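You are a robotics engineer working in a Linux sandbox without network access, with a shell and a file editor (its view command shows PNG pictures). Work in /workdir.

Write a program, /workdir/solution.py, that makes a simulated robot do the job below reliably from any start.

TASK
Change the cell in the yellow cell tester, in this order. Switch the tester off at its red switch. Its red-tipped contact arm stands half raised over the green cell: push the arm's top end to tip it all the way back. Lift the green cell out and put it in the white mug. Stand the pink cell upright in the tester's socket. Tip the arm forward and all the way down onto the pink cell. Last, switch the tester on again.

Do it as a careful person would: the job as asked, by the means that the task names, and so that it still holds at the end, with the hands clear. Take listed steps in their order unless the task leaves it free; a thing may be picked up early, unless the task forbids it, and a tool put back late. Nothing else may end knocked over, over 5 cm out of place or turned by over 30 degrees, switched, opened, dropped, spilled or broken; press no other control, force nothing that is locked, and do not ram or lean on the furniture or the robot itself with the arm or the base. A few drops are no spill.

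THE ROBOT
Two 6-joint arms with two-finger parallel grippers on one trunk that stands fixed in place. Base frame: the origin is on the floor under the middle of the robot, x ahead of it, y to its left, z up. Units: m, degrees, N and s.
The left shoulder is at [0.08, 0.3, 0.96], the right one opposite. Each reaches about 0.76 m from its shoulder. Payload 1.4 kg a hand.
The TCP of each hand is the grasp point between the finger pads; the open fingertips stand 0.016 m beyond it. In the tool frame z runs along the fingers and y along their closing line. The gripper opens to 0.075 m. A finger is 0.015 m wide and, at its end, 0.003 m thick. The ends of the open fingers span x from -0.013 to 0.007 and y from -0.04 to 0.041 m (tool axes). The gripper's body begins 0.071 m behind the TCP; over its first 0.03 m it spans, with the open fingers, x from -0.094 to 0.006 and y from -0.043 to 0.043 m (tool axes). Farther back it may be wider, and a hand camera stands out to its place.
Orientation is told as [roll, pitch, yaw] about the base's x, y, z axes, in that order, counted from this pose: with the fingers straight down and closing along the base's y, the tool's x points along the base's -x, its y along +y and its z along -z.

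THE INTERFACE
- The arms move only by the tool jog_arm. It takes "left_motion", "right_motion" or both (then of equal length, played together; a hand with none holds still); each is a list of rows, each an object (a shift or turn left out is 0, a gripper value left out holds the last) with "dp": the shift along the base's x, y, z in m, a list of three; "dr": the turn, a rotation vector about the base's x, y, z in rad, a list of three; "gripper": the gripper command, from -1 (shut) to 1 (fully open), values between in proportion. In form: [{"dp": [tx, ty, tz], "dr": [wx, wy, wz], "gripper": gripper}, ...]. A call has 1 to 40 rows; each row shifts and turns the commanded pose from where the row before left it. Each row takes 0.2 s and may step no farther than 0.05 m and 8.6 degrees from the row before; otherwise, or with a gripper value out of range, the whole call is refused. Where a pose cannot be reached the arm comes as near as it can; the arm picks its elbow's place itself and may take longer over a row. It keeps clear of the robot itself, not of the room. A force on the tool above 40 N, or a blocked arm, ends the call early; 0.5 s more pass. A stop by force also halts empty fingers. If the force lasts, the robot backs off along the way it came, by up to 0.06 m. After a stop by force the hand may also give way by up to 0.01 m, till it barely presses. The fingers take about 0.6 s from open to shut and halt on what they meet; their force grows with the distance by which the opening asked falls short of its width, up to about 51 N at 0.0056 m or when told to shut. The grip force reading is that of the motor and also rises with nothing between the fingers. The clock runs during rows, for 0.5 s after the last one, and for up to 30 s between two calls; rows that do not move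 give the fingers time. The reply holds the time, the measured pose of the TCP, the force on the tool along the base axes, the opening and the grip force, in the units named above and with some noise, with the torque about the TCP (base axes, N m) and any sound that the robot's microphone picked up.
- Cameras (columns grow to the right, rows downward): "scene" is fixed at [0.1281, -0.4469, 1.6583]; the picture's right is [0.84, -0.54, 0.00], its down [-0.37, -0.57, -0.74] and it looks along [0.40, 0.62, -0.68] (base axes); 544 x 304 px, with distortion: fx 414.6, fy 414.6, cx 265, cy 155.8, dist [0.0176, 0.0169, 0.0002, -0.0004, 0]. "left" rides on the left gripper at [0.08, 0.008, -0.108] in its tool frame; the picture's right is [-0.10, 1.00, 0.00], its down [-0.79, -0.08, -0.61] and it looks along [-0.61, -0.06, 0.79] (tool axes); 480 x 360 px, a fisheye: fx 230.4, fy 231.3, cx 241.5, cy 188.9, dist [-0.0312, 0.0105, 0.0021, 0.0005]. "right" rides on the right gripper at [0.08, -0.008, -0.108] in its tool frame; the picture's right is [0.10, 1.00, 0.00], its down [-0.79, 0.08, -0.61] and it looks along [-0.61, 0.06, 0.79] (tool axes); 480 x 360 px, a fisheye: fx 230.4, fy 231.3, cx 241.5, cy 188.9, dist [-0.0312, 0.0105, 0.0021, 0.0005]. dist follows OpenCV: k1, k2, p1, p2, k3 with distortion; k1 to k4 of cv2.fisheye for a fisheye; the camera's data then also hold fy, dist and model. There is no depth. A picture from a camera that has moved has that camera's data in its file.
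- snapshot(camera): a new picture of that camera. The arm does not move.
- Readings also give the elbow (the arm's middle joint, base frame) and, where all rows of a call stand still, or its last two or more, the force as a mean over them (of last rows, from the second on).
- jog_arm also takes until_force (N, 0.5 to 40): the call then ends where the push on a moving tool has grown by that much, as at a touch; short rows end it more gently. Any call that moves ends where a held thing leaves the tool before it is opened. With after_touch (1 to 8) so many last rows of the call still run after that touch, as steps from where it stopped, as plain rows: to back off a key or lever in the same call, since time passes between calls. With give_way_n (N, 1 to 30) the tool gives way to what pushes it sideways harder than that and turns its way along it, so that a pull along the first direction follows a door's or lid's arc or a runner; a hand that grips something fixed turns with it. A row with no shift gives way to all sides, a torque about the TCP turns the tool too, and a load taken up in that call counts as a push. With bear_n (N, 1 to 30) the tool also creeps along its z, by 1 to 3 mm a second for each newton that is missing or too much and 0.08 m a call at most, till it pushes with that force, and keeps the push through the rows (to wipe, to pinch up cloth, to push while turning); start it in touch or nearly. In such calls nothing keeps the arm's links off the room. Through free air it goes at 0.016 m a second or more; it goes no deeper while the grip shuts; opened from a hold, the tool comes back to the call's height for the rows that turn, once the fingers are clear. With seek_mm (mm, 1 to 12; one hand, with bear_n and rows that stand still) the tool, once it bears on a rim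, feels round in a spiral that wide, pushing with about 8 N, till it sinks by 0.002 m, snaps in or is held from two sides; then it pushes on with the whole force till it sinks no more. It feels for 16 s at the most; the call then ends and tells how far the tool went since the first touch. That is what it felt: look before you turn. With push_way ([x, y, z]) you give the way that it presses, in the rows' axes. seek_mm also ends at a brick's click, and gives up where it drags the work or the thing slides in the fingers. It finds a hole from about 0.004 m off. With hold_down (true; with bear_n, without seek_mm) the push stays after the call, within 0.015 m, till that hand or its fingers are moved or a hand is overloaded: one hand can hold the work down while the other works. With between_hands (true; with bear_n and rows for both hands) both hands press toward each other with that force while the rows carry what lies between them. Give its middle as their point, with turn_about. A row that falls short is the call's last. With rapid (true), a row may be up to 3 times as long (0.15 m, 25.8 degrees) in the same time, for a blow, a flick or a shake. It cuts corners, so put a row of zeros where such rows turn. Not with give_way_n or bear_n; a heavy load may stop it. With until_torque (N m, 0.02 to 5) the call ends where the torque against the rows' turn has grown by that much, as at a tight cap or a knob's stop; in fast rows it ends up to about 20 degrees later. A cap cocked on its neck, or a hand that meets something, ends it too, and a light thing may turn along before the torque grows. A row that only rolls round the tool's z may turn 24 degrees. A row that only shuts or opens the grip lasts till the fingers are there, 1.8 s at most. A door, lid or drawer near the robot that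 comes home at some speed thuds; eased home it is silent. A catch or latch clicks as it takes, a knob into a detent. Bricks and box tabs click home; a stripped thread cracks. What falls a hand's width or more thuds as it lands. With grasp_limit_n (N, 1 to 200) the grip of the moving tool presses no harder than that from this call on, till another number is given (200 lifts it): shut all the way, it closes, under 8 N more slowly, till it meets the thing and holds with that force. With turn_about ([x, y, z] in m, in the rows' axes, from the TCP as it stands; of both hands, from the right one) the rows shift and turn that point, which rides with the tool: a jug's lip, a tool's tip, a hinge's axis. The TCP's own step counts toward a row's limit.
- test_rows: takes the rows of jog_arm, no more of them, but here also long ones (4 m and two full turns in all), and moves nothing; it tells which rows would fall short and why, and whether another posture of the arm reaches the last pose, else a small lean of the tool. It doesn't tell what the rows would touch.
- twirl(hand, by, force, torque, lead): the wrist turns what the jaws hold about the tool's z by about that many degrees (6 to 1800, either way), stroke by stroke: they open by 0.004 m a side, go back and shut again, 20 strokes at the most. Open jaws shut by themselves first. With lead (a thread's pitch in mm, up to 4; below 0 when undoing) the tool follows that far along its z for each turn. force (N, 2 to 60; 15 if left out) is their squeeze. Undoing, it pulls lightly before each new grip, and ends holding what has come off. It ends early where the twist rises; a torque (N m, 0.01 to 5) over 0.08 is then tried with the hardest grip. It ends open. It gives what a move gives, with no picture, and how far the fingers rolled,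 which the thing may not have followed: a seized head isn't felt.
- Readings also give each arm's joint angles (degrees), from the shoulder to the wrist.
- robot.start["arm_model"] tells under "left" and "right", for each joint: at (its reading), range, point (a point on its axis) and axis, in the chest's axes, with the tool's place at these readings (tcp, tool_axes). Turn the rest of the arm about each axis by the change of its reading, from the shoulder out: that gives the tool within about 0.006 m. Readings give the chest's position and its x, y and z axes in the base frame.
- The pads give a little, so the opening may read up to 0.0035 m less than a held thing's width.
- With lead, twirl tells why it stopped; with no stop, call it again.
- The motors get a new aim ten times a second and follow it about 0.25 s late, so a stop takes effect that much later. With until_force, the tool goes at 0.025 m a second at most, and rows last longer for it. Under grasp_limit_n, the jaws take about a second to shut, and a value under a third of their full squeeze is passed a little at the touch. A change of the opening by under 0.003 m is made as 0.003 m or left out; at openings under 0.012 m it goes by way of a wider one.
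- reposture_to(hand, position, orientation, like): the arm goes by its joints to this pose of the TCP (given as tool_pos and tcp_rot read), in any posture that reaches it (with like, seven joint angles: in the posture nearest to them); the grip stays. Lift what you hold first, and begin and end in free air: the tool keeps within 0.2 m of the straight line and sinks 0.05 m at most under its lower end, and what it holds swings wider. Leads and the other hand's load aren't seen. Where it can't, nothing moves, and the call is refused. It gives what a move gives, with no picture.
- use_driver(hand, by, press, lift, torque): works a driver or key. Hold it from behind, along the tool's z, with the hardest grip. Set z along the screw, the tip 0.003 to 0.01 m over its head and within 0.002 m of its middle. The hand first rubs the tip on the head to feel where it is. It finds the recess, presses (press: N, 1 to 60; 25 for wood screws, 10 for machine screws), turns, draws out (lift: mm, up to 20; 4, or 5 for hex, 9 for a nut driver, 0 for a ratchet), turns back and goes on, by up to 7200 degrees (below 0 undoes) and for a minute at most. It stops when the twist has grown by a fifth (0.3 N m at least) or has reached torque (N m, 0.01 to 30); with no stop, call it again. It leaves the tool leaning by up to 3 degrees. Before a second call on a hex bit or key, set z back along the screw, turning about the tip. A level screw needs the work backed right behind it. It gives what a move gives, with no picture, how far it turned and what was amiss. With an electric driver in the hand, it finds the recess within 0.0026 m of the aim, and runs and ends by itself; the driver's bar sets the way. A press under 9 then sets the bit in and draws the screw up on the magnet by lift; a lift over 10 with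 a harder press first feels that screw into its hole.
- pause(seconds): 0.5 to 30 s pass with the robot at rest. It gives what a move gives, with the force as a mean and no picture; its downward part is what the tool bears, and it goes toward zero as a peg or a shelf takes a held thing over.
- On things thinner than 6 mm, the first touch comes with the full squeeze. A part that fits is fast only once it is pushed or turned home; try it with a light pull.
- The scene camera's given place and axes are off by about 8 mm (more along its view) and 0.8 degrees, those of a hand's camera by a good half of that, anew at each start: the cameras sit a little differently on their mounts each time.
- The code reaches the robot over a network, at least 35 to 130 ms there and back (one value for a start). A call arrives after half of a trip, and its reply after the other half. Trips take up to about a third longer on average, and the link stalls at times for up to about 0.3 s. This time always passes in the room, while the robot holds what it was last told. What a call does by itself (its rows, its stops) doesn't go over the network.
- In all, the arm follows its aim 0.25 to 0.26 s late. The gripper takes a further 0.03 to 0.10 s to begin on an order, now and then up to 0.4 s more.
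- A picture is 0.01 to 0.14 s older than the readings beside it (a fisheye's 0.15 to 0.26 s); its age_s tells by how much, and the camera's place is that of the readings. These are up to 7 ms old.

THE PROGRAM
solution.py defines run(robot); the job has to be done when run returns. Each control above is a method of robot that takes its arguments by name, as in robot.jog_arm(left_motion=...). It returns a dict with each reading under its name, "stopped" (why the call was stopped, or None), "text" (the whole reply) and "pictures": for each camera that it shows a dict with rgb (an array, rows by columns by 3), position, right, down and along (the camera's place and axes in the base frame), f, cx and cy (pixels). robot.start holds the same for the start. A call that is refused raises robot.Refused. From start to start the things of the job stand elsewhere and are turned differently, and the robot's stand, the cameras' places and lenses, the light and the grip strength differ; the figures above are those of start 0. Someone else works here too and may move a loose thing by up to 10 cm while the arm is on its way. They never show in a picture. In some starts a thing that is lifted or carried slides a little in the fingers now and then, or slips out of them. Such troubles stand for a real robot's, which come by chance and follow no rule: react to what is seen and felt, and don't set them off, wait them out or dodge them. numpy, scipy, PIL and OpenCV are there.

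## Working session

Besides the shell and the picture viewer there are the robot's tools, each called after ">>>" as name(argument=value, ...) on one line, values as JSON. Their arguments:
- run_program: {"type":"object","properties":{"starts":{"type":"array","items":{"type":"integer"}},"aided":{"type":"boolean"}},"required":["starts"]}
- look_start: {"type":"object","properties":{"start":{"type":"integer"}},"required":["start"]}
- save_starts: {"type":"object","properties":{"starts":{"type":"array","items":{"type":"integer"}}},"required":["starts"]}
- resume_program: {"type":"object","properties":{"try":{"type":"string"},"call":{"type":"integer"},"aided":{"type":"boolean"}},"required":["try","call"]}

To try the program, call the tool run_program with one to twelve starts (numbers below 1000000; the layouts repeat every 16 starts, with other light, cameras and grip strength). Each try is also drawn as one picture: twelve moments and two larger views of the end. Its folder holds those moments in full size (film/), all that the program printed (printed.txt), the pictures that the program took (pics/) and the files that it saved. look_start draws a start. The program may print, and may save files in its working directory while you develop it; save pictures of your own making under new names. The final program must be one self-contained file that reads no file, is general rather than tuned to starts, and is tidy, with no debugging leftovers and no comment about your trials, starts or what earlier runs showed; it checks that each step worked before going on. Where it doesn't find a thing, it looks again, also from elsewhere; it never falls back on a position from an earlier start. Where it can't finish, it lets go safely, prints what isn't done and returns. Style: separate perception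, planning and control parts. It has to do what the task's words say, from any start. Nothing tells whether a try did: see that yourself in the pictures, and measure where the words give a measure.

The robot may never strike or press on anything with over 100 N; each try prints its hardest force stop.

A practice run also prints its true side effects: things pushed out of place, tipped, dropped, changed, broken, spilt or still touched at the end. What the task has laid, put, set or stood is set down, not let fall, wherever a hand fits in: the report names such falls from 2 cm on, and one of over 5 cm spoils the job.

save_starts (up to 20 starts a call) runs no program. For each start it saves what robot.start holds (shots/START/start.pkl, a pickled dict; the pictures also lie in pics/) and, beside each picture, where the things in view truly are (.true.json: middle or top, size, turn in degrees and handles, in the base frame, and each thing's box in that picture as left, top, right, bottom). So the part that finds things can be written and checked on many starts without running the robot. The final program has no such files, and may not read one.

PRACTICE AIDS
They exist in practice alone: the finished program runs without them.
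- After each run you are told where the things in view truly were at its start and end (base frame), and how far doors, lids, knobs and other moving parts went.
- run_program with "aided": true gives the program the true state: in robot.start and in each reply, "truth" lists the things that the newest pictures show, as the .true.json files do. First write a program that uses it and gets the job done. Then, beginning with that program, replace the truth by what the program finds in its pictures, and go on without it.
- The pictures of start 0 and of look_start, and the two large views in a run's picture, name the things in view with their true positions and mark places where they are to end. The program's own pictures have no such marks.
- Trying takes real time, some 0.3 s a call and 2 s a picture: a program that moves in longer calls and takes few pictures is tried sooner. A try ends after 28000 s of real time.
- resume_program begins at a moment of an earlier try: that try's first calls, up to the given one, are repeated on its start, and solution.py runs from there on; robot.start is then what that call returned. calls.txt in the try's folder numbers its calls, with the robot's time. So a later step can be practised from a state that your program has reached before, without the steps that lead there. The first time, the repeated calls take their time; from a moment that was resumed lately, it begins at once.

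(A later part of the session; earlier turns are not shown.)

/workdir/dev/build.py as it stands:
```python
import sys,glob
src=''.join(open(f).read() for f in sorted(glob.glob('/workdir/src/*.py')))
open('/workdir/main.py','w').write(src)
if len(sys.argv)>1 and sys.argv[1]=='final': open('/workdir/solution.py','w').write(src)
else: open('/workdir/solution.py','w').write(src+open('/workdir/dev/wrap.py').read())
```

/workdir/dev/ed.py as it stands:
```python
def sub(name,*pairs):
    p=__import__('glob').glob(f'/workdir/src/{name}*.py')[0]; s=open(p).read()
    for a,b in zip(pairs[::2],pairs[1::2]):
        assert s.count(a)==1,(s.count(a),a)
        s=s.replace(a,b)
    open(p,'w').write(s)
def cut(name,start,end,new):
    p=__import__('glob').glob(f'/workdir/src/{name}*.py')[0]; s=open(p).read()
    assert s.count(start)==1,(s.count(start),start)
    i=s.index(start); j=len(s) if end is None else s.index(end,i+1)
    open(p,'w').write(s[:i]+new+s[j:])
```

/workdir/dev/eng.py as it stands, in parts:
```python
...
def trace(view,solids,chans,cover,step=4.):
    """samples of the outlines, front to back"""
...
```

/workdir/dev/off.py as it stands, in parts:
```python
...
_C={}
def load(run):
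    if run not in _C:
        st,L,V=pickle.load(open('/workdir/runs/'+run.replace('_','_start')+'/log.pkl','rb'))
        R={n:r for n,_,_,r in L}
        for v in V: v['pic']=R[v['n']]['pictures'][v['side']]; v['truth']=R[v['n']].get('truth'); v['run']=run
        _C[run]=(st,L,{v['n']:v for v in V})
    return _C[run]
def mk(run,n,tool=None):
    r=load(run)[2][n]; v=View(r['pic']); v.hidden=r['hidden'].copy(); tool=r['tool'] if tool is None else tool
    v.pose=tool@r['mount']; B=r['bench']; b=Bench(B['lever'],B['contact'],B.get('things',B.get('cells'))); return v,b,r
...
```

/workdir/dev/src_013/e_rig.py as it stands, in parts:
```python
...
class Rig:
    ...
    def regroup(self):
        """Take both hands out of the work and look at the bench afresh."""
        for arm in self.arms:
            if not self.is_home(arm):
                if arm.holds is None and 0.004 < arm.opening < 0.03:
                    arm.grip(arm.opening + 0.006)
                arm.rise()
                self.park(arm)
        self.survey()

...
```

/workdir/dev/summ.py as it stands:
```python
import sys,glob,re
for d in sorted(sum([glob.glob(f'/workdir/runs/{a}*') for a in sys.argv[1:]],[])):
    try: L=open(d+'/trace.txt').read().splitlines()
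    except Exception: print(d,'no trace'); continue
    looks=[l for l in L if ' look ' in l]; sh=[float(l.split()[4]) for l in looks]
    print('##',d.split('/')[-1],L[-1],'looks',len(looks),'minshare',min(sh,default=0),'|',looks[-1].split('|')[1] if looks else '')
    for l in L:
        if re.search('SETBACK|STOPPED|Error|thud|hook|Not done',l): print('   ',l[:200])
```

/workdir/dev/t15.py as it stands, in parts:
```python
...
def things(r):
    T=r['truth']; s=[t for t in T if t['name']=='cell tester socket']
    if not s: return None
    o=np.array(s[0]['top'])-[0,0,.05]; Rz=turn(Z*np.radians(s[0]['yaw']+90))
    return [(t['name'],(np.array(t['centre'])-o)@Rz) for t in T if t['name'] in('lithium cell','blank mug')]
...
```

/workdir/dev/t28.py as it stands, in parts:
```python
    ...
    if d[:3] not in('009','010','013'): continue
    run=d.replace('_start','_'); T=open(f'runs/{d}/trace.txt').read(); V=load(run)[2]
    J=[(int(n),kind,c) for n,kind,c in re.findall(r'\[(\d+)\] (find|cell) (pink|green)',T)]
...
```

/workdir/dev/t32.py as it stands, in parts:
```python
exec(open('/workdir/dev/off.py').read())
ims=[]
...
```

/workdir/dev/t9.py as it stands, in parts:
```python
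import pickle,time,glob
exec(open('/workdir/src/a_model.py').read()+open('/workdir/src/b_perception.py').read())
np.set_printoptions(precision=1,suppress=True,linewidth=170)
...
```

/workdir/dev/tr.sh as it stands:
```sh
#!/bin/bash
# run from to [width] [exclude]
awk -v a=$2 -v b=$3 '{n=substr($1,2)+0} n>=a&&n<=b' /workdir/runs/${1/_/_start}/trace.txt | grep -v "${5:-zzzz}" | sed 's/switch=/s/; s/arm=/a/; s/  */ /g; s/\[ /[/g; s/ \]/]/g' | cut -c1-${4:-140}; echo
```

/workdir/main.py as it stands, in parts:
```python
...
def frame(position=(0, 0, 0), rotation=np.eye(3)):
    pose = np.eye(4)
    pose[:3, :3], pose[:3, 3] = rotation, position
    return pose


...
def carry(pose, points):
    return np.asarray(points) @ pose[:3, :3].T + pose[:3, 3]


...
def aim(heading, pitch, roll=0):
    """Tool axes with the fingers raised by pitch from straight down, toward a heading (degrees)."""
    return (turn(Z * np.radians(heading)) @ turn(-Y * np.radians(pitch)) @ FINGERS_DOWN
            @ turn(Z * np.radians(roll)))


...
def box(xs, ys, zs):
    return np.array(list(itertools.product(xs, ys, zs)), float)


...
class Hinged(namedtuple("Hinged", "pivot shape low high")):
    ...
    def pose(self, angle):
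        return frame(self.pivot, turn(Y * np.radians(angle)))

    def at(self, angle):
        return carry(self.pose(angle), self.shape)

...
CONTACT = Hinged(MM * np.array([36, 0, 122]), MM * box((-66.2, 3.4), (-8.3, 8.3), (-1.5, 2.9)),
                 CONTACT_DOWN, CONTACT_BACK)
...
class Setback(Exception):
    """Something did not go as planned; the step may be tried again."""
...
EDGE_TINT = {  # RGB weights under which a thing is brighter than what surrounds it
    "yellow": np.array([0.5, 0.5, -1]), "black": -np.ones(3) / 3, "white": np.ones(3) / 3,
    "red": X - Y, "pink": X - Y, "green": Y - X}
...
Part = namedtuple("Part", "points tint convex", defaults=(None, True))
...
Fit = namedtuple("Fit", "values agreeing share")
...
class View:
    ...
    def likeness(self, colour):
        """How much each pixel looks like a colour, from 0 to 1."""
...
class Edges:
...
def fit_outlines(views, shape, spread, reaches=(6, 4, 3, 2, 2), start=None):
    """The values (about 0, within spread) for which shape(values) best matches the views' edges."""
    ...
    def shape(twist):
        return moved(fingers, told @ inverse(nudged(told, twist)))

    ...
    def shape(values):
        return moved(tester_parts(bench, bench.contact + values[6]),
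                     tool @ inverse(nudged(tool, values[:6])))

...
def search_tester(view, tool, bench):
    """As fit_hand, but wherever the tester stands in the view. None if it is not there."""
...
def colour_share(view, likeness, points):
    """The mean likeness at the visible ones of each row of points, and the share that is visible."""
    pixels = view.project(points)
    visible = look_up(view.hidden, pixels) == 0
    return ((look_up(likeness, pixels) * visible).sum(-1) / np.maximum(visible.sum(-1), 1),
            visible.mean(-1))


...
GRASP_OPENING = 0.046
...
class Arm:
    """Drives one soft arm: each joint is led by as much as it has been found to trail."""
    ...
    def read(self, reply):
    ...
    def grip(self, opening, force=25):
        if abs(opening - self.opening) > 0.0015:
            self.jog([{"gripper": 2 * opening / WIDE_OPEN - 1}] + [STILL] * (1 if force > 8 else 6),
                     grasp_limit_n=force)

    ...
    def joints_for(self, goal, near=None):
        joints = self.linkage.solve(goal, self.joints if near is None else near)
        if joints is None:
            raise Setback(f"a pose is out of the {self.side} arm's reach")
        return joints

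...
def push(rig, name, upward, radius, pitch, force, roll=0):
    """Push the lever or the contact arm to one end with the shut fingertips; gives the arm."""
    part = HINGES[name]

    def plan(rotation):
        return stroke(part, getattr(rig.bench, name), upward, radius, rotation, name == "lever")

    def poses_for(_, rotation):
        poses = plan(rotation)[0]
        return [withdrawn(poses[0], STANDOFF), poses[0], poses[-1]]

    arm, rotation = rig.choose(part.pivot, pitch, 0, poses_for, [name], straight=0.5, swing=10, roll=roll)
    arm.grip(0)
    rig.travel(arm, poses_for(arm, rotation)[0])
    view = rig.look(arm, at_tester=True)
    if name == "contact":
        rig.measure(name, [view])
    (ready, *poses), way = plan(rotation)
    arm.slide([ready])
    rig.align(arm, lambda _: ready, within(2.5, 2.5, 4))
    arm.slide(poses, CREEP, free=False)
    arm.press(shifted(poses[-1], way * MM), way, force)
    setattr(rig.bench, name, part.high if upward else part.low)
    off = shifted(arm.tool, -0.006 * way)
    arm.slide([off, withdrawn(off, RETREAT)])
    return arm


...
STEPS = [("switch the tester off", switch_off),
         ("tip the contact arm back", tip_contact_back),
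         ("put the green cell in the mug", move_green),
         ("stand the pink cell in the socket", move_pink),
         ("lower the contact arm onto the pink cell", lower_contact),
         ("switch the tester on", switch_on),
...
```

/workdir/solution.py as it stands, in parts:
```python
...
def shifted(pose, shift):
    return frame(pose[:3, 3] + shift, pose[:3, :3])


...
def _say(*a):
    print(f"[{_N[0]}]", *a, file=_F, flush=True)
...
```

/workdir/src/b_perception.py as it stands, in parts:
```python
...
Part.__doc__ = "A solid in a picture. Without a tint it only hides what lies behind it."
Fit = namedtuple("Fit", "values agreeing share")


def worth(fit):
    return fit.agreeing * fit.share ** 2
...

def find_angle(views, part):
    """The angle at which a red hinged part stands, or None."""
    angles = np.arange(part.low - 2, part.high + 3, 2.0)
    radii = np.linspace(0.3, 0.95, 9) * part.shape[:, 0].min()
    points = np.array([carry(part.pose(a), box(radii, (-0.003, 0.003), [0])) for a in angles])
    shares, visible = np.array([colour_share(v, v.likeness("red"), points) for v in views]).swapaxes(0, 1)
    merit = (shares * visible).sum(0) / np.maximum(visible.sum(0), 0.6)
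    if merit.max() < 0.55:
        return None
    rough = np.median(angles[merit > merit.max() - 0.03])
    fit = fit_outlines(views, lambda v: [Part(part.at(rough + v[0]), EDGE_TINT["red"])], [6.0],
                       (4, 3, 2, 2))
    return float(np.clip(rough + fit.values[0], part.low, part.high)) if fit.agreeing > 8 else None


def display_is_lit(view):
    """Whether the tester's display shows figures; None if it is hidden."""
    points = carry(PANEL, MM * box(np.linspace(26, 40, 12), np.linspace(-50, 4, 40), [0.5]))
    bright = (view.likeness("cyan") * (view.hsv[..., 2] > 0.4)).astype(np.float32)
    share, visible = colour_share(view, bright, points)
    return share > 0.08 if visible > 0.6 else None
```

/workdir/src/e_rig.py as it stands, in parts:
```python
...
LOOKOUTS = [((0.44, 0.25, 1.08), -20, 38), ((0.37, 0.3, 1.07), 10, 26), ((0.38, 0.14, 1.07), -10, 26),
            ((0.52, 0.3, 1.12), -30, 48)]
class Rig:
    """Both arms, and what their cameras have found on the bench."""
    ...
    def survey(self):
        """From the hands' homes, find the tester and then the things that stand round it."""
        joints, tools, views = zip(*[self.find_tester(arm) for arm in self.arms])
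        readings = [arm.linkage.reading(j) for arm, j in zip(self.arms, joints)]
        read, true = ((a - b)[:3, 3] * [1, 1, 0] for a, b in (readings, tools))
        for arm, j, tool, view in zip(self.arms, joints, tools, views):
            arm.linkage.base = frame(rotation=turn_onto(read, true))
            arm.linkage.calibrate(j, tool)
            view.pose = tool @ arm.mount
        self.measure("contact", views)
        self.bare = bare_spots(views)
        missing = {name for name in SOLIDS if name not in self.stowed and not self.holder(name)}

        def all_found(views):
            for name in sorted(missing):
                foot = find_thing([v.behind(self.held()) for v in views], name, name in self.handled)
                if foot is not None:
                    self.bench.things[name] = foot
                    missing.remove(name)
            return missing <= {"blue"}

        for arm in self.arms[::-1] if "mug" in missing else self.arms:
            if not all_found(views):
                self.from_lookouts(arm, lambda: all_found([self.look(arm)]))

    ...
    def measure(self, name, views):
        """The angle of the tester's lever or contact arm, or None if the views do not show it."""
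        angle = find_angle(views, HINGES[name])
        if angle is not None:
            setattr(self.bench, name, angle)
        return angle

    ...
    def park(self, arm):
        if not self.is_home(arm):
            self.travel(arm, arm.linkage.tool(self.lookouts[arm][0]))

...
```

View /workdir/my/m.png

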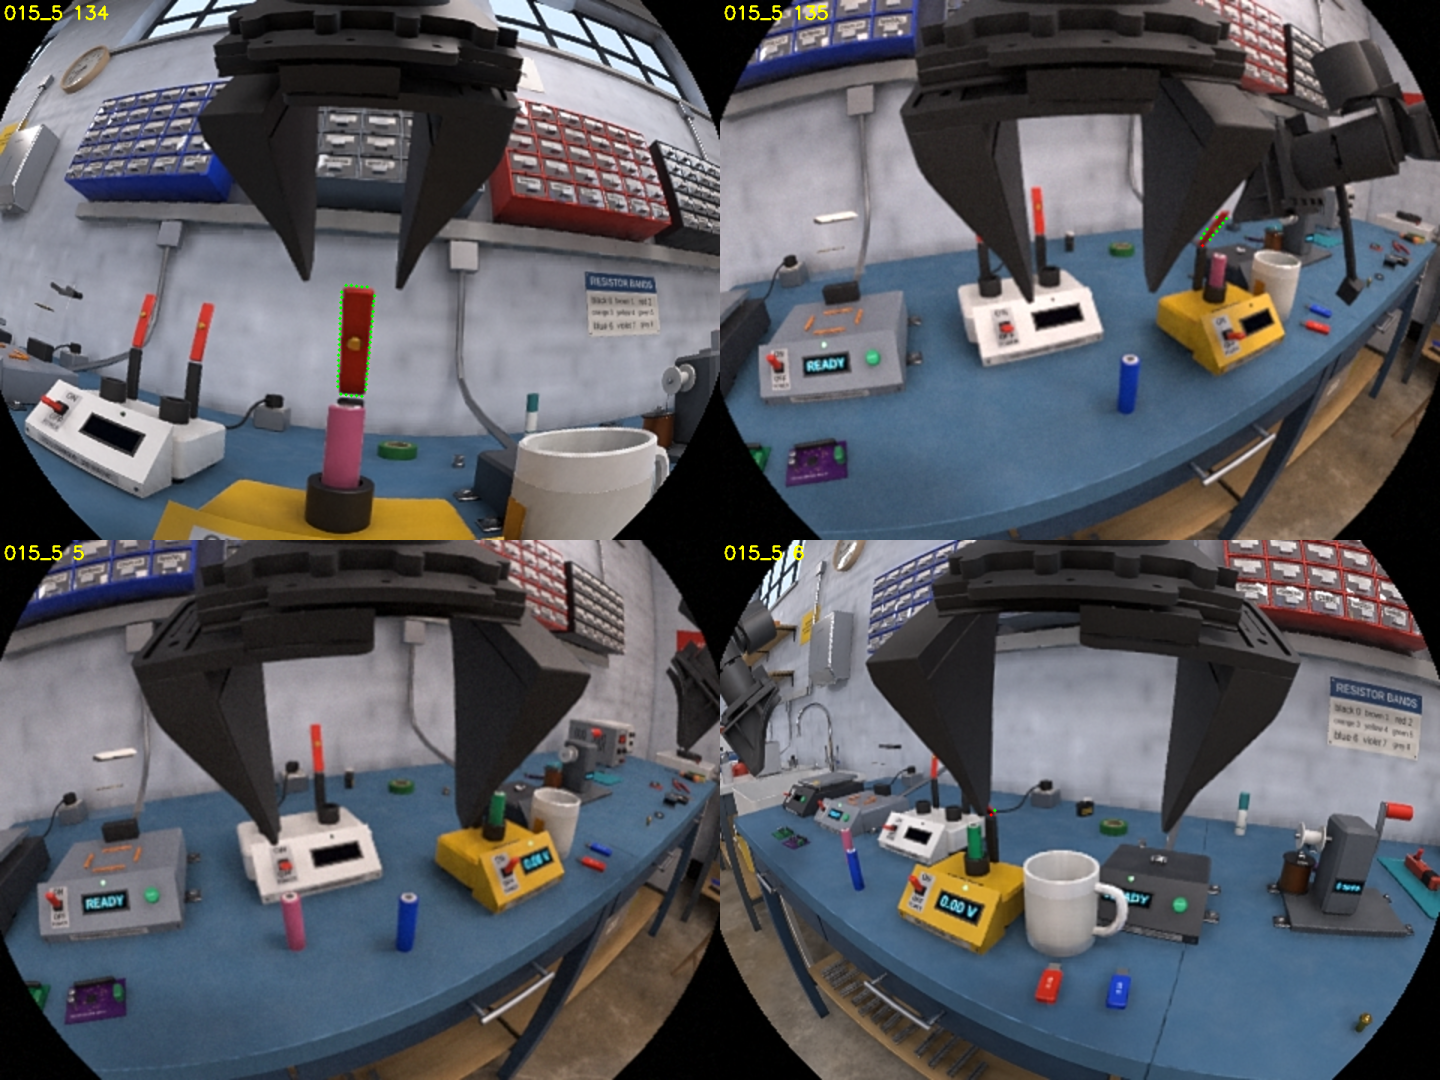

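```bash
cd /workdir && cat > dev/t33.py <<'EOF'
exec(open('/workdir/dev/off.py').read())
import os,re
old=find_angle
def new(views, part):
    angles = np.arange(part.low - 2, part.high + 3, 2.0)
    def redness(radii):
        points = np.array([carry(part.pose(a), box(radii * part.shape[:, 0].min(), (-0.003, 0.003), [0])) for a in angles])
        shares, visible = np.array([colour_share(v, v.likeness("red"), points) for v in views]).swapaxes(0, 1)
        return (shares * visible).sum(0) / np.maximum(visible.sum(0), 0.6)
    merit = redness(np.linspace(0.3, 0.95, 9))
    fits = [fit_outlines(views, lambda v: [Part(part.at(v[0]), EDGE_TINT["red"])], [600.0], (4, 3, 2, 2), [a]) for a in angles[merit > max(0.55, merit.max() - 0.25)]]
    best = max(fits, key=worth, default=Fit(None, 0, 0))
    return (float(np.clip(best.values[0], part.low, part.high)), best.agreeing, round(best.share,2)) if best.agreeing > 8 else None
E=[]
for d in sorted(os.listdir('runs')):
    if d[:3] not in sys.argv[1:]: continue
    run=d.replace('_start','_'); st,L,V=load(run); T=open(f'runs/{d}/trace.txt').read().splitlines()
    for i,l in enumerate(T):
        if 'measure contact' not in l: continue
        n=int(l[1:l.index(']')]); ns=[]
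        for k in (1,2):
            if ' look ' in T[i-k] or 'search' in T[i-k]: ns.append(int(T[i-k][1:T[i-k].index(']')]))
            else: break
        vs=[]
        for m in ns:
            v,b,r=mk(run,m)
            if 'search' in T[i-1]:
                x=search_tester(v,r['tool'],b); v.pose=x.values@r['mount']
            vs.append(v)
        tr=[t['now'] for m in ns for t in (V[m]['truth'] or []) if t['name']=='cell tester contact arm']
        if not tr: continue
        t=time.time(); b=new(vs,CONTACT); t=time.time()-t; a=old(vs,CONTACT)
        E.append((np.nan if a is None else a-tr[0],np.nan if b is None else b[0]-tr[0],t))
        if (a is None)!=(b is None) or (a is not None and max(abs(a-tr[0]),abs(b[0]-tr[0]))>2.4): print(run,ns,tr[0],a and round(a,1),b)
    _C.clear()
E=np.array(E); print(len(E),np.isnan(E).sum(0),np.nanmean(np.abs(E),0)*10,E[:,2].max())
EOF
time python3 dev/t33.py 010 014 015
```

```text
Traceback (most recent call last):
  File "/workdir/dev/t33.py", line 28, in <module>
    x=search_tester(v,r['tool'],b); v.pose=x.values@r['mount']
                                           ^^^^^^^^
AttributeError: 'NoneType' object has no attribute 'values'

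real	0m4.128s
user	0m2.694s
sys	0m0.261s
```

```bash
cd /workdir && sed -i 's/x=search_tester(v,r\[.tool.\],b); v.pose=x.values@r\[.mount.\]/x=search_tester(v,r["tool"],b)\n                if not x: print("nosearch",run,m); continue\n                v.pose=x.values@r["mount"]/' dev/t33.py && sed -i 's/if not tr: continue/if not tr or not vs: continue/' dev/t33.py && time python3 dev/t33.py 010 014 015
```

```text
nosearch 010_11010 6
010_12011 [95, 94] 56.2 76.7 (55.156800642681446, 60, 1.0)
015_4 [180, 179] 0.3 2.9 (2.9297899210843905, 28, 0.88)
015_5 [135, 134] 53.0 98.4 (52.63802415060096, 59, 0.98)
015_5 [158, 157] 0.3 2.7 (2.7720693676666994, 25, 0.81)
173 [9 9 0] [10.3  6.7  0.6] 0.2957305908203125
real	0m30.635s
user	0m26.157s
sys	0m0.737s
```

```bash
cd /workdir && head -12 runs/010_start11010/trace.txt | cut -c1-120; python3 - <<'EOF'
exec(open('/workdir/dev/ed.py').read())
cut('b_','def find_angle(','def display_is_lit(','''def find_angle(views, part):
    """The angle at which a red hinged part stands, or None."""
    angles = np.arange(part.low - 2, part.high + 3, 2.0)
    strip = box(np.linspace(0.3, 0.95, 9) * part.shape[:, 0].min(), (-0.003, 0.003), [0])
    points = np.array([carry(part.pose(angle), strip) for angle in angles])
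    shares, visible = np.swapaxes([colour_share(v, v.likeness("red"), points) for v in views], 0, 1)
    redness = (shares * visible).sum(0) / np.maximum(visible.sum(0), 0.6)

    def shape(values):
        return [Part(part.at(values[0]), EDGE_TINT["red"])]

    best = max((fit_outlines(views, shape, [360.0], (4, 3, 2, 2), [angle]) for angle in
                angles[redness > max(0.55, redness.max() - 0.25)]), key=worth, default=NO_FIT)
    return float(np.clip(best.values[0], part.low, part.high)) if best.agreeing > 8 else None


''')
p='/workdir/src/b_perception.py'; s=open(p).read()
s=s.replace('Fit(None, 0, 0)','NO_FIT').replace('''Fit = namedtuple("Fit", "values agreeing share")
''','''Fit = namedtuple("Fit", "values agreeing share")
Fit.__doc__ = "What a fit has found, and the number and share of outline points that agree."
NO_FIT = Fit(None, 0, 0)
''')
open(p,'w').write(s)
sub('e_','''        joints, tools, views = zip(''','''        for arm in self.arms:
            if not arm.holds:
                arm.grip(0)  # shut fingers hide less
        joints, tools, views = zip(''')
sub('f_','''    if name == "contact":
        rig.measure(name, [view])
''','''    if name == "contact":
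        expected = rig.bench.contact
        rig.measure(name, [view])
        if abs(rig.bench.contact - expected) > 20:
            raise Setback("the contact arm does not stand as it seemed to")
''')
EOF
python3 dev/build.py
```

```text
[2] mount True [4.8 0.1 8.4]
[4] mount True [-4.2 -1.8  7.1]
[5] search (116, 0.87, '[633.1 -30.6 852.9]')
[6] search None
[8] search (124, 0.86, '[629.7 -30.3 853.3]')
[9] measure contact 45.3
[9] find blue [-80.3 190.4   0.1] 23 0.85
[9] find blue [-79.9 190.5   0.4] 17 0.92
[9] find mug None
[9] find mug [ -16.6 -130.3    0.9] 42 1.00
[9] find pink [-122.5   85.6   -0.3] 22 0.87
[9] find pink [-121.2   88.7    0.1] 22 0.96
```

```bash
cd /workdir && cat > dev/t34.py <<'EOF'
# planning sweep with a perfect robot and moved things
exec(open('/workdir/dev/off.py').read())
st,L,V=load('011_20012'); mounts={v['side']:v['mount'] for v in V.values()}; _C.clear()
class Fake:
    start=st; Refused=KeyError
def follow(s,path,speed,free=True): s.joints=s.motors=np.array(path[-1])
Arm.follow=follow; Arm.press=lambda *a:None
def grip(s,o,force=25): s.opening=0.0175 if o==0 and s.opening==GRASP_OPENING and W['near'] else o
Arm.grip=grip
Rig.look=lambda *a,**k:None; Rig.refind=lambda *a:None; Rig.measure=lambda rig,n,v:getattr(rig.bench,n); Rig.survey=lambda r:None
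measure_load=lambda *a:None; mug_holds=lambda *a:True
def check_contact(rig,arm,*a): pass
def check_display(*a,**k): pass
W={'near':True}
def trial(seed):
    rng=np.random.default_rng(seed); rig=Rig(Fake)
    org=[(.63,-.03),(.63,-.03),(.63,-.03),(.63,.02),(.68,.07)][seed%5]
    for arm,m in zip(rig.arms,(1,-1)):
        arm.mount=mounts[arm.side]
        rig.lookouts[arm]=[arm.joints_for(frame(np.multiply(p,(1,m,1)),aim(m*h,q))) for p,h,q in LOOKOUTS]; arm.joints=rig.lookouts[arm][0]
        arm.linkage.base=frame((-org[0],-org[1],-.86))
    rad={'mug':.045,'blue':.012,'pink':.012}
    def free(n,P):
        p=P[n]
        if p[0]<-.17+rad[n]+.005: return False
        for (x0,x1,y0,y1) in ((-.091,.045,-.07,.07),(.04,.2,.15,.31),(0,.15,-.33,-.19)):
            if np.hypot(max(x0-p[0],0,p[0]-x1),max(y0-p[1],0,p[1]-y1))<rad[n]+.01: return False
        return all(np.linalg.norm(p-P[k])>rad[n]+rad[k]+.015 for k in P if k!=n)
    while 1:
        P={'mug':np.array([-.015,-.129]),'blue':np.array([-.08,.19]),'pink':rng.uniform((-.14,.08),(-.02,.29))}
        if not free('pink',P): continue
        n=rng.choice(['mug','pink','pink','mug','blue']); a=rng.uniform(0,6.28); P[n]=P[n]+rng.uniform(.04,.1)*np.array([np.cos(a),np.sin(a)])
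        if free(n,P): break
    rig.bench.things.update({k:frame((*p,0)) for k,p in P.items()}); rig.bench.contact=45
    for name,step in STEPS[:-1]:
        try:
            step(rig)
            for arm in rig.arms: rig.park(arm)
        except Setback as e:
            import traceback; fn=[f.name for f in traceback.extract_tb(e.__traceback__)][1:4]
            return f"{seed} {org} {n} {P[n]*1e3} pink{P['pink']*1e3} {fn} {e}"
if __name__=='__main__':
    for seed in range(int(sys.argv[1]),int(sys.argv[2])):
        r=trial(seed)
        if r: print(r,flush=True)
EOF
export OMP_NUM_THREADS=1 OPENBLAS_NUM_THREADS=1; time (timeout 550 python3 dev/t34.py 0 60 > /tmp/a.txt & timeout 550 python3 dev/t34.py 60 120 > /tmp/b.txt; wait); cat /tmp/a.txt /tmp/b.txt
```

```text
79 (0.68, 0.07) blue [-35.9 200.1] pink[-29.6  95. ] ['move_pink', 'get_hold_of', 'lift_pink'] no hand can get there
real	9m10.046s
user	13m51.578s
sys	1m12.071s
```

```bash
cd /workdir && cat > dev/exp3.py <<'EOF'

# harness: beliefs are spoiled once, as if things had been moved while the arm was on its way
_SEEN = set(); _RNG = [None]
def _shift(rig):
    if _RNG[0] is None: _RNG[0] = np.random.default_rng(int(rig.robot.start["pictures"]["left"]["rgb"].sum()))
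    a = _RNG[0].uniform(0, 6.28); return _RNG[0].uniform(0.02, 0.1) * np.array([np.cos(a), np.sin(a), 0])
def _spoil(rig, name):
    for _ in range(50):
        d = _shift(rig); p = rig.bench.things[name][:3, 3] + d
        if abs(p[1]) > 0.12 and -0.15 < p[0] < 0 and np.linalg.norm(p[:2] - (-.08, .19)) > 0.05: break
    _say("HARNESS", name, d * 1e3); rig.bench.things[name] = shifted(rig.bench.things[name], d)
def _wrap(name, step):
    def g(rig):
        if name not in _SEEN:
            _SEEN.add(name)
            if "green" in name: _spoil(rig, "mug")
            if "stand the pink" in name: _spoil(rig, "pink")
            if "back" in name:
                d = _shift(rig) * [1, 1, 0]; d[0] = abs(d[0]); _say("HARNESS tester", d * 1e3)
                for arm in rig.arms: arm.linkage.base = shifted(arm.linkage.base, d)
                for k in ("mug", "pink", "blue"): rig.bench.things[k] = shifted(rig.bench.things[k], d)
        return step(rig)
    return name, g
STEPS[:] = [_wrap(*s) for s in STEPS]
_enter = enter_socket
def enter_socket(rig, arm, held_at):
    if rig.robot.start["truth"] and any(t["name"] == "blank mug" and t["centre"][1] > -0.15 for t in rig.robot.start["truth"]): raise Setback("the harness says so")
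    return _enter(rig, arm, held_at)
EOF
python3 dev/build.py && cat dev/exp3.py >> solution.py && python3 -c "import solution"
```

```text
(no output)
```

>>> run_program(starts=[8,11,12,9], aided=true)

```text
start 8: the program ran to its end; ended at 359 s after 179 calls; force stops 0; side effects: none; picture: runs/016_start8/film.png
truly, at the start (base frame, m): cell tester power switch middle [0.556, 0.011, 0.914], turned to 44.0 degrees (shut 0.0, open 44.0); cell tester contact arm middle [0.644, -0.03, 1.004], turned to 44.9 degrees (shut 0.0, open 100.0); lithium cell middle [0.63, -0.03, 0.943], turned 0.0 degrees; blank mug middle [0.615, -0.178, 0.907], turned 0.0 degrees; lithium cell middle [0.598, 0.106, 0.893], turned 123.0 degrees; cell tester socket top [0.63, -0.03, 0.91], turned -90.0 degrees; memory stick middle [0.556, -0.249, 0.864], turned -80.0 degrees; memory stick middle [0.537, -0.185, 0.864], turned -74.0 degrees; lithium cell middle [0.55, 0.16, 0.893], turned 0.0 degrees; brass nozzle middle [0.54, -0.5, 0.869], turned 0.0 degrees; unprogrammed circuit board middle [0.56, 0.48, 0.866], turned -83.0 degrees; cell charger power switch middle [0.687, 0.244, 0.905], turned to -0.0 degrees (shut 0.0, open 44.0); programming jig start button middle [0.679, 0.41, 0.9], slid to -0.0 (shut 0.0, open 0.004); pasted circuit board middle [0.56, 0.58, 0.866], turned -90.0 degrees; ball bearing middle [0.54, -0.6, 0.865], turned 0.0 degrees; cell tester middle [0.607, -0.03, 0.918], turned -90.0 degrees
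truly, at the end (base frame, m): cell tester power switch middle [0.557, 0.011, 0.914], turned to 44.0 degrees (shut 0.0, open 44.0); cell tester contact arm middle [0.636, -0.03, 0.982], turned to 0.3 degrees (shut 0.0, open 100.0); blank mug middle [0.615, -0.178, 0.907], turned 0.0 degrees; lithium cell middle [0.63, -0.031, 0.943], turned 110.0 degrees; cell tester socket top [0.631, -0.03, 0.91], turned -90.0 degrees; lithium cell middle [0.55, 0.16, 0.893], turned 0.0 degrees; memory stick middle [0.556, -0.249, 0.864], turned -80.0 degrees; memory stick middle [0.537, -0.185, 0.864], turned -74.0 degrees; file dock start button middle [0.674, -0.284, 0.9], slid to -0.0 (shut 0.0, open 0.004); cell charger power switch middle [0.687, 0.244, 0.905], turned to -0.0 degrees (shut 0.0, open 44.0); unprogrammed circuit board middle [0.56, 0.48, 0.866], turned -83.0 degrees; programming jig start button middle [0.679, 0.41, 0.9], slid to -0.0 (shut 0.0, open 0.004); cell tester middle [0.608, -0.03, 0.918], turned -90.0 degrees; brass nozzle middle [0.54, -0.5, 0.869], turned 0.0 degrees; cell charger middle [0.757, 0.2, 0.918], turned -90.0 degrees; cell charger left contact arm middle [0.828, 0.245, 1.014], turned to 100.0 degrees (shut 0.0, open 100.0)
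truly, parts that move: cell tester power switch turns from 0 (shut) to 44 (open) degrees: 44 at the start, 0 to 44 on the way, 44 at the end; cell tester contact arm turns from 0 (shut) to 100 (open) degrees: 44.9 at the start, 0.1 to 100 on the way, 0.3 at the end; cell charger power switch turns from 0 (shut) to 44 (open) degrees: -0 at the start, -0 to -0 on the way, -0 at the end; programming jig start button slides from 0 (shut) to 4 (open) mm: -0 at the start, -0 to -0 on the way, -0 at the end; cell charger left contact arm turns from 0 (shut) to 100 (open) degrees: 100 at the start, 100 to 100 on the way, 100 at the end; file dock start button slides from 0 (shut) to 4 (open) mm: -0 at the start, -0 to -0 on the way, -0 at the end; electronics bench second drawer slides from 0 (shut) to 340 (open) mm: 0 at the start, 0 to 0 on the way, 0 at the end; cell charger right contact arm turns from 0 (shut) to 100 (open) degrees: 100 at the start, 100 to 100 on the way, 100 at the end

start 11: the program ran to its end; ended at 313 s after 151 calls; force stops 0; side effects: none; picture: runs/016_start11/film.png
truly, at the start (base frame, m): cell tester power switch middle [0.556, 0.011, 0.914], turned to 44.0 degrees (shut 0.0, open 44.0); cell tester contact arm middle [0.644, -0.03, 1.004], turned to 44.9 degrees (shut 0.0, open 100.0); lithium cell middle [0.63, -0.03, 0.943], turned 0.0 degrees; blank mug middle [0.615, -0.178, 0.907], turned 0.0 degrees; lithium cell middle [0.55, 0.223, 0.893], turned -79.0 degrees; cell tester socket top [0.63, -0.03, 0.91], turned -90.0 degrees; memory stick middle [0.556, -0.249, 0.864], turned -80.0 degrees; memory stick middle [0.537, -0.185, 0.864], turned -74.0 degrees; lithium cell middle [0.55, 0.16, 0.893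], turned 0.0 degrees; brass nozzle middle [0.54, -0.5, 0.869], turned 0.0 degrees; unprogrammed circuit board middle [0.56, 0.48, 0.866], turned -83.0 degrees; cell charger power switch middle [0.687, 0.244, 0.905], turned to -0.0 degrees (shut 0.0, open 44.0); programming jig start button middle [0.679, 0.41, 0.9], slid to -0.0 (shut 0.0, open 0.004); pasted circuit board middle [0.56, 0.58, 0.866], turned -90.0 degrees; ball bearing middle [0.54, -0.6, 0.865], turned 0.0 degrees; cell tester middle [0.607, -0.03, 0.918], turned -90.0 degrees
truly, at the end (base frame, m): cell tester power switch middle [0.556, 0.011, 0.914], turned to 44.0 degrees (shut 0.0, open 44.0); cell tester contact arm middle [0.635, -0.03, 0.982], turned to 0.3 degrees (shut 0.0, open 100.0); blank mug middle [0.615, -0.178, 0.907], turned 0.0 degrees; lithium cell middle [0.632, -0.031, 0.943], turned -100.0 degrees; cell tester socket top [0.63, -0.03, 0.91], turned -90.0 degrees; lithium cell middle [0.55, 0.16, 0.893], turned 0.0 degrees; memory stick middle [0.556, -0.249, 0.864], turned -80.0 degrees; memory stick middle [0.537, -0.185, 0.864], turned -74.0 degrees; cell charger power switch middle [0.687, 0.244, 0.905], turned to -0.0 degrees (shut 0.0, open 44.0); file dock start button middle [0.674, -0.284, 0.9], slid to -0.0 (shut 0.0, open 0.004); unprogrammed circuit board middle [0.56, 0.48, 0.866], turned -83.0 degrees; programming jig start button middle [0.679, 0.41, 0.9], slid to -0.0 (shut 0.0, open 0.004); cell tester middle [0.607, -0.03, 0.918], turned -90.0 degrees; brass nozzle middle [0.54, -0.5, 0.869], turned 0.0 degrees; cell charger middle [0.757, 0.2, 0.918], turned -90.0 degrees; cell charger left contact arm middle [0.828, 0.245, 1.014], turned to 100.0 degrees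 (shut 0.0, open 100.0)
truly, parts that move: cell tester power switch turns from 0 (shut) to 44 (open) degrees: 44 at the start, 0 to 44 on the way, 44 at the end; cell tester contact arm turns from 0 (shut) to 100 (open) degrees: 44.9 at the start, 0.1 to 100 on the way, 0.3 at the end; cell charger power switch turns from 0 (shut) to 44 (open) degrees: -0 at the start, -0 to -0 on the way, -0 at the end; programming jig start button slides from 0 (shut) to 4 (open) mm: -0 at the start, -0 to -0 on the way, -0 at the end; cell charger left contact arm turns from 0 (shut) to 100 (open) degrees: 100 at the start, 100 to 100 on the way, 100 at the end; file dock start button slides from 0 (shut) to 4 (open) mm: -0 at the start, -0 to -0 on the way, -0 at the end; electronics bench second drawer slides from 0 (shut) to 340 (open) mm: 0 at the start, 0 to 0 on the way, 0 at the end; cell charger right contact arm turns from 0 (shut) to 100 (open) degrees: 100 at the start, 100 to 100 on the way, 100 at the end

start 12: the program ran to its end; ended at 360 s after 171 calls; force stops 0; side effects: none; picture: runs/016_start12/film.png
truly, at the start (base frame, m): cell tester power switch middle [0.556, 0.011, 0.914], turned to 44.0 degrees (shut 0.0, open 44.0); cell tester contact arm middle [0.644, -0.03, 1.004], turned to 44.9 degrees (shut 0.0, open 100.0); lithium cell middle [0.63, -0.03, 0.943], turned 0.0 degrees; blank mug middle [0.615, -0.178, 0.907], turned 0.0 degrees; lithium cell middle [0.54, 0.244, 0.893], turned 36.0 degrees; cell tester socket top [0.63, -0.03, 0.91], turned -90.0 degrees; memory stick middle [0.556, -0.249, 0.864], turned -80.0 degrees; memory stick middle [0.537, -0.185, 0.864], turned -74.0 degrees; lithium cell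 middle [0.55, 0.16, 0.893], turned 0.0 degrees; brass nozzle middle [0.54, -0.5, 0.869], turned 0.0 degrees; unprogrammed circuit board middle [0.56, 0.48, 0.866], turned -83.0 degrees; file dock start button middle [0.674, -0.284, 0.9], slid to -0.0 (shut 0.0, open 0.004); cell charger power switch middle [0.687, 0.244, 0.905], turned to -0.0 degrees (shut 0.0, open 44.0); pasted circuit board middle [0.56, 0.58, 0.866], turned -90.0 degrees; ball bearing middle [0.54, -0.6, 0.865], turned 0.0 degrees; cell tester middle [0.607, -0.03, 0.918], turned -90.0 degrees
truly, at the end (base frame, m): cell tester power switch middle [0.556, 0.011, 0.914], turned to 44.0 degrees (shut 0.0, open 44.0); cell tester contact arm middle [0.635, -0.03, 0.982], turned to 0.3 degrees (shut 0.0, open 100.0); blank mug middle [0.615, -0.178, 0.907], turned 0.0 degrees; lithium cell middle [0.632, -0.031, 0.943], turned 13.0 degrees; cell tester socket top [0.63, -0.03, 0.91], turned -90.0 degrees; lithium cell middle [0.55, 0.16, 0.893], turned 0.0 degrees; memory stick middle [0.556, -0.249, 0.864], turned -80.0 degrees; memory stick middle [0.537, -0.185, 0.864], turned -74.0 degrees; file dock start button middle [0.674, -0.284, 0.9], slid to -0.0 (shut 0.0, open 0.004); cell charger power switch middle [0.687, 0.244, 0.905], turned to -0.0 degrees (shut 0.0, open 44.0); cell tester middle [0.607, -0.03, 0.918], turned -90.0 degrees; brass nozzle middle [0.54, -0.5, 0.869], turned 0.0 degrees; unprogrammed circuit board middle [0.56, 0.48, 0.866], turned -83.0 degrees; programming jig start button middle [0.679, 0.41, 0.9], slid to -0.0 (shut 0.0, open 0.004); cell charger middle [0.757, 0.2, 0.918], turned -90.0 degrees; cell charger left contact arm middle [0.828, 0.245, 1.014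], turned to 100.0 degrees (shut 0.0, open 100.0)
truly, parts that move: cell tester power switch turns from 0 (shut) to 44 (open) degrees: 44 at the start, 0 to 44 on the way, 44 at the end; cell tester contact arm turns from 0 (shut) to 100 (open) degrees: 44.9 at the start, 0.1 to 100 on the way, 0.3 at the end; file dock start button slides from 0 (shut) to 4 (open) mm: -0 at the start, -0 to -0 on the way, -0 at the end; cell charger power switch turns from 0 (shut) to 44 (open) degrees: -0 at the start, -0 to -0 on the way, -0 at the end; programming jig start button slides from 0 (shut) to 4 (open) mm: -0 at the start, -0 to -0 on the way, -0 at the end; electronics bench second drawer slides from 0 (shut) to 340 (open) mm: 0 at the start, 0 to 0 on the way, 0 at the end; cell charger right contact arm turns from 0 (shut) to 100 (open) degrees: 100 at the start, 100 to 100 on the way, 100 at the end; cell charger left contact arm turns from 0 (shut) to 100 (open) degrees: 100 at the start, 100 to 100 on the way, 100 at the end

start 9: the program ran to its end; ended at 246 s after 121 calls; force stops 0; side effects: none; picture: runs/016_start9/film.png
truly, at the start (base frame, m): cell tester power switch middle [0.556, 0.061, 0.914], turned to 44.0 degrees (shut 0.0, open 44.0); cell tester contact arm middle [0.644, 0.02, 1.004], turned to 44.9 degrees (shut 0.0, open 100.0); lithium cell middle [0.63, 0.02, 0.943], turned 0.0 degrees; blank mug middle [0.615, -0.128, 0.907], turned 0.0 degrees; lithium cell middle [0.493, 0.153, 0.893], turned 8.0 degrees; cell tester socket top [0.63, 0.02, 0.91], turned -90.0 degrees; lithium cell middle [0.55, 0.21, 0.893], turned 0.0 degrees; memory stick middle [0.556, -0.199, 0.864], turned -80.0 degrees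; brass nozzle middle [0.54, -0.45, 0.869], turned 0.0 degrees; memory stick middle [0.537, -0.135, 0.864], turned -74.0 degrees; file dock start button middle [0.674, -0.234, 0.9], slid to -0.0 (shut 0.0, open 0.004); unprogrammed circuit board middle [0.56, 0.53, 0.866], turned -83.0 degrees; ball bearing middle [0.54, -0.55, 0.865], turned 0.0 degrees; cell charger power switch middle [0.687, 0.294, 0.905], turned to -0.0 degrees (shut 0.0, open 44.0); programming jig start button middle [0.679, 0.46, 0.9], slid to -0.0 (shut 0.0, open 0.004); cell tester middle [0.607, 0.02, 0.918], turned -90.0 degrees
truly, at the end (base frame, m): cell tester power switch middle [0.547, 0.061, 0.905], turned to -0.0 degrees (shut 0.0, open 44.0); cell tester contact arm middle [0.671, 0.02, 1.013], turned to 99.9 degrees (shut 0.0, open 100.0); blank mug middle [0.615, -0.128, 0.907], turned 0.0 degrees; lithium cell middle [0.508, 0.258, 0.893], turned 24.0 degrees; cell tester socket top [0.63, 0.02, 0.91], turned -90.0 degrees; lithium cell middle [0.55, 0.21, 0.893], turned 0.0 degrees; memory stick middle [0.556, -0.199, 0.864], turned -80.0 degrees; memory stick middle [0.537, -0.135, 0.864], turned -74.0 degrees; file dock start button middle [0.674, -0.234, 0.9], slid to -0.0 (shut 0.0, open 0.004); brass nozzle middle [0.54, -0.45, 0.869], turned 0.0 degrees; cell charger power switch middle [0.687, 0.294, 0.905], turned to -0.0 degrees (shut 0.0, open 44.0); cell tester middle [0.607, 0.02, 0.918], turned -90.0 degrees; programming jig start button middle [0.679, 0.46, 0.9], slid to -0.0 (shut 0.0, open 0.004); unprogrammed circuit board middle [0.56, 0.53, 0.866], turned -83.0 degrees; cell charger middle [0.757, 0.25, 0.918], turned -90.0 degrees; ball bearing middle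 [0.54, -0.55, 0.865], turned 0.0 degrees
truly, parts that move: cell tester power switch turns from 0 (shut) to 44 (open) degrees: 44 at the start, 0 to 44 on the way, -0 at the end; cell tester contact arm turns from 0 (shut) to 100 (open) degrees: 44.9 at the start, 44.7 to 100 on the way, 99.9 at the end; file dock start button slides from 0 (shut) to 4 (open) mm: -0 at the start, -0 to -0 on the way, -0 at the end; cell charger power switch turns from 0 (shut) to 44 (open) degrees: -0 at the start, -0 to -0 on the way, -0 at the end; programming jig start button slides from 0 (shut) to 4 (open) mm: -0 at the start, -0 to -0 on the way, -0 at the end; electronics bench second drawer slides from 0 (shut) to 340 (open) mm: 0 at the start, 0 to 0 on the way, 0 at the end; cell charger right contact arm turns from 0 (shut) to 100 (open) degrees: 100 at the start, 100 to 100 on the way, 100 at the end; cell charger left contact arm turns from 0 (shut) to 100 (open) degrees: 100 at the start, 100 to 100 on the way, 100 at the end
Stopped, as a pose is out of the left arm's reach. Not done: stand the pink cell in the socket; lower the contact arm onto the pink cell; switch the tester on; make sure that it all holds
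```

```bash
cd /workdir && python3 dev/summ.py 016; grep -h HARNESS runs/016*/trace.txt | tr '\n' ' '; echo; dev/tr.sh 016_9 76 121 130 "search\|find\|measure\|grip . 0 "| tail -42
```

```text
## 016_start11 [151] end 16:34:03 924 s real 31 cpu looks 46 minshare 0.0 |  switch=44.0 arm=0.3 c614,-158,873/90 m615,-178,907 c632,-31,943 c550,160,893
    [23] SETBACK the tester is not seen where it was
    [65] SETBACK the pink cell is not where it was
## 016_start12 [171] end 16:35:58 1043 s real 36 cpu looks 52 minshare 0.0 |  switch=44.0 arm=0.3 c615,-159,873/90 m615,-178,907 c632,-31,943 c550,160,893
    [42] SETBACK the contact arm has not gone far enough
    [83] SETBACK the pink cell is not where it was
## 016_start8 [179] end 16:36:30 1071 s real 31 cpu looks 56 minshare 0.0 |  switch=44.0 arm=0.3 c614,-159,897 m615,-178,907 c630,-31,943 c550,160,893
    [42] SETBACK the contact arm has not gone far enough
    [69] SETBACK the mug is not where it was
## 016_start9 [121] end 16:31:34 775 s real 24 cpu looks 27 minshare 0.87 |  switch=-0.0 arm=99.9 c625,-103,897/31 m615,-128,907 c507,257,942/5 c550,210,893
    [25] SETBACK the tester is not seen where it was
    [56] SETBACK the mug is not where it was
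    [87] SETBACK the harness says so
    [97] SETBACK the harness says so
    [104] SETBACK a pose is out of the left arm's reach
    [107] SETBACK a pose is out of the left arm's reach
    [110] SETBACK a pose is out of the left arm's reach
[21] HARNESS tester [ 53.6 -20.6   0. ] [40] HARNESS mug [ -9.6 -23.1   0. ] [62] HARNESS pink [-28.   60.7   0. ] [21] HARNESS tester [ 77.1 -12.2   0. ] [57] HARNESS mug [  4.1 -32.4   0. ] [80] HARNESS pink [-17.7  32.1   0. ] [21] HARNESS tester [45.1 42.6  0. ] [58] HARNESS mug [-57.    8.2   0. ] [92] HARNESS pink [12.  22.4  0. ] [23] HARNESS tester [ 39.5 -57.5   0. ] [43] HARNESS mug [-93.5 -20.5   0. ] [76] HARNESS pink [20.3 -5.3  0. ] 
[89] travel l [-191.1 230.3 219.4] h-18 p38 gap [1.3 2.5 1.3] 0.4 F[1.2 -0.1 0.3]
[90] slide r [-129.7 -100.2 253.7] h44 p45 gap [0. 0.2 5.7] 0.3 F[1.8 -0.5 -1.9]
[91] travel r [-188.2 -273.5 215.2] h20 p36 gap [-2. -2.5 -2.2] 0.9 F[3.7 0.7 3.1]
[93] survey {'blue': '[-79.4 190.2 0.]', 'mug': '[-14.7 -128.9 0.1]'} 28 | s-0.0 a99.9 c625,-103,897/31 m615,-128,907 c432,250,105
[93] ===== stand the pink cell in the socket
[94] look l 145 0.92 [-0.2 -0. 0.1] 0.0 | s-0.0 a99.9 c625,-103,897/31 m615,-128,907 c432,251,1059/18 c550,210,893
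[94] cell pink [-206.3 235.9 169.3] tilt [13.6 -7.3] moved [0.4 -0.3 0.3]
[95] travel l [1.3 -0.4 151.9] h-27 p53 gap [-2.1 -1. -4.9] 0.5 F[0.7 0.2 0.8]
[96] travel r [-114.9 -97.7 212.1] h44 p45 gap [1.8 0.2 5.1] 0.5 F[-4.8 -1.4 -2.3]
[97] look r 206 0.98 [1.5 -2.8 -1.3] 0.3 | s-0.0 a99.9 c625,-103,897/31 m615,-128,907 c634,18,993/2 c550,210,893
[97] SETBACK the harness says so
[98] slide l [-16.6 0.6 196.8] h-26 p53 gap [1. 0.3 8.9] 1.3 F[-1. 0.8 -2.7]
[99] travel l [-191.1 231.4 221.2] h-18 p37 gap [0.7 0.5 -0.3] 0.2 F[2.7 -0.9 0.6]
[100] slide r [-135.2 -100.7 245.7] h45 p44 gap [-1.3 1.1 1.1] 0.3 F[-0.8 -0.9 -1.8]
[101] travel r [-189.1 -273.2 215.2] h20 p36 gap [2.6 1. 1.4] 0.2 F[0.8 0.5 -0.3]
[103] survey {'blue': '[-78.8 190.1 -0.1]', 'mug': '[-14.1 -129. 0.3]'} 28 | s-0.0 a99.9 c625,-103,897/31 m615,-128,907 c433,252,1
[103] ===== stand the pink cell in the socket
[104] look l 139 0.89 [0.1 0. 0.] 0.0 | s-0.0 a99.9 c625,-103,897/31 m615,-128,907 c433,252,1061/18 c550,210,893
[104] cell pink [-204.4 237.4 170.6] tilt [11.2 -6.4] moved [0.9 -0.4 -0.3]
[104] SETBACK a pose is out of the left arm's reach
[106] survey {'blue': '[-78.7 190.1 -0.1]', 'mug': '[-13.8 -128.9 0.2]'} 28 | s-0.0 a99.9 c625,-103,897/31 m615,-128,907 c433,252,
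[106] ===== stand the pink cell in the socket
[107] look l 136 0.87 [-0.1 -0.1 -0.] 0.0 | s-0.0 a99.9 c625,-103,897/31 m615,-128,907 c433,253,1061/18 c550,210,893
[107] cell pink [-204.2 237.4 170.8] tilt [10.2 -6.] moved [0.1 -0. 0.1]
[107] SETBACK a pose is out of the left arm's reach
[109] survey {'blue': '[-79.1 190.1 0.2]', 'mug': '[-13.4 -128.5 -0.]'} 28 | s-0.0 a99.9 c625,-103,897/31 m615,-128,907 c433,253,1
[109] ===== stand the pink cell in the socket
[110] look l 139 0.88 [-0.2 -0.1 0.] 0.0 | s-0.0 a99.9 c625,-103,897/31 m615,-128,907 c433,253,1061/18 c550,210,893
[110] cell pink [-204.4 237.2 170.9] tilt [9.7 -5.7] moved [-0. -0.1 0.1]
[110] SETBACK a pose is out of the left arm's reach
[112] survey {'blue': '[-79.3 190.2 0.2]', 'mug': '[-13.7 -128.8 0.3]'} 28 | s-0.0 a99.9 c625,-103,897/31 m615,-128,907 c433,253,1
[113] travel l [-120.9 240. 97.6] h-2 p48 gap [-0.4 1.8 -6.2] 1.0 F[0. 0. 1.2]
[114] look l 164 0.88 [-0.9 -1.1 -0.8] 0.4 | s-0.0 a99.9 c625,-103,897/31 m615,-128,907 c507,257,942/5 c550,210,893
[115] slide l [-120.9 240. 64.6] h-2 p48 gap [-1.3 -0.6 -3.2] 0.9 F[-0.9 -0.5 1.1]
[115] settle 0 gap [-1.3 -0.6 -3.2] 0.9 F[-0.9 -0.5 1.1]
[116] slide l [-120.9 240. 49.6] h-2 p48 gap [-3.3 1.7 -4.3] 1.2 F[-1.4 -0.3 1.6]
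[118] press 2 gap [-3.3 1.2 -3.9] 1.1 F[-0.3 0.4 3.4] along 3.9
[119] grip l 0.046 0.0464
[120] slide l [-121.9 240. 90.7] h-2 p48 gap [4.3 -0.3 8.4] 1.1 F[-0.1 -0.5 -2.8]
[121] travel l [-192. 230.2 220.4] h-18 p38 gap [1.5 -0.1 0.5] 0.4 F[-0.6 -0.7 -2.1]
[121] end 16:31:34 775 s real 24 cpu
```

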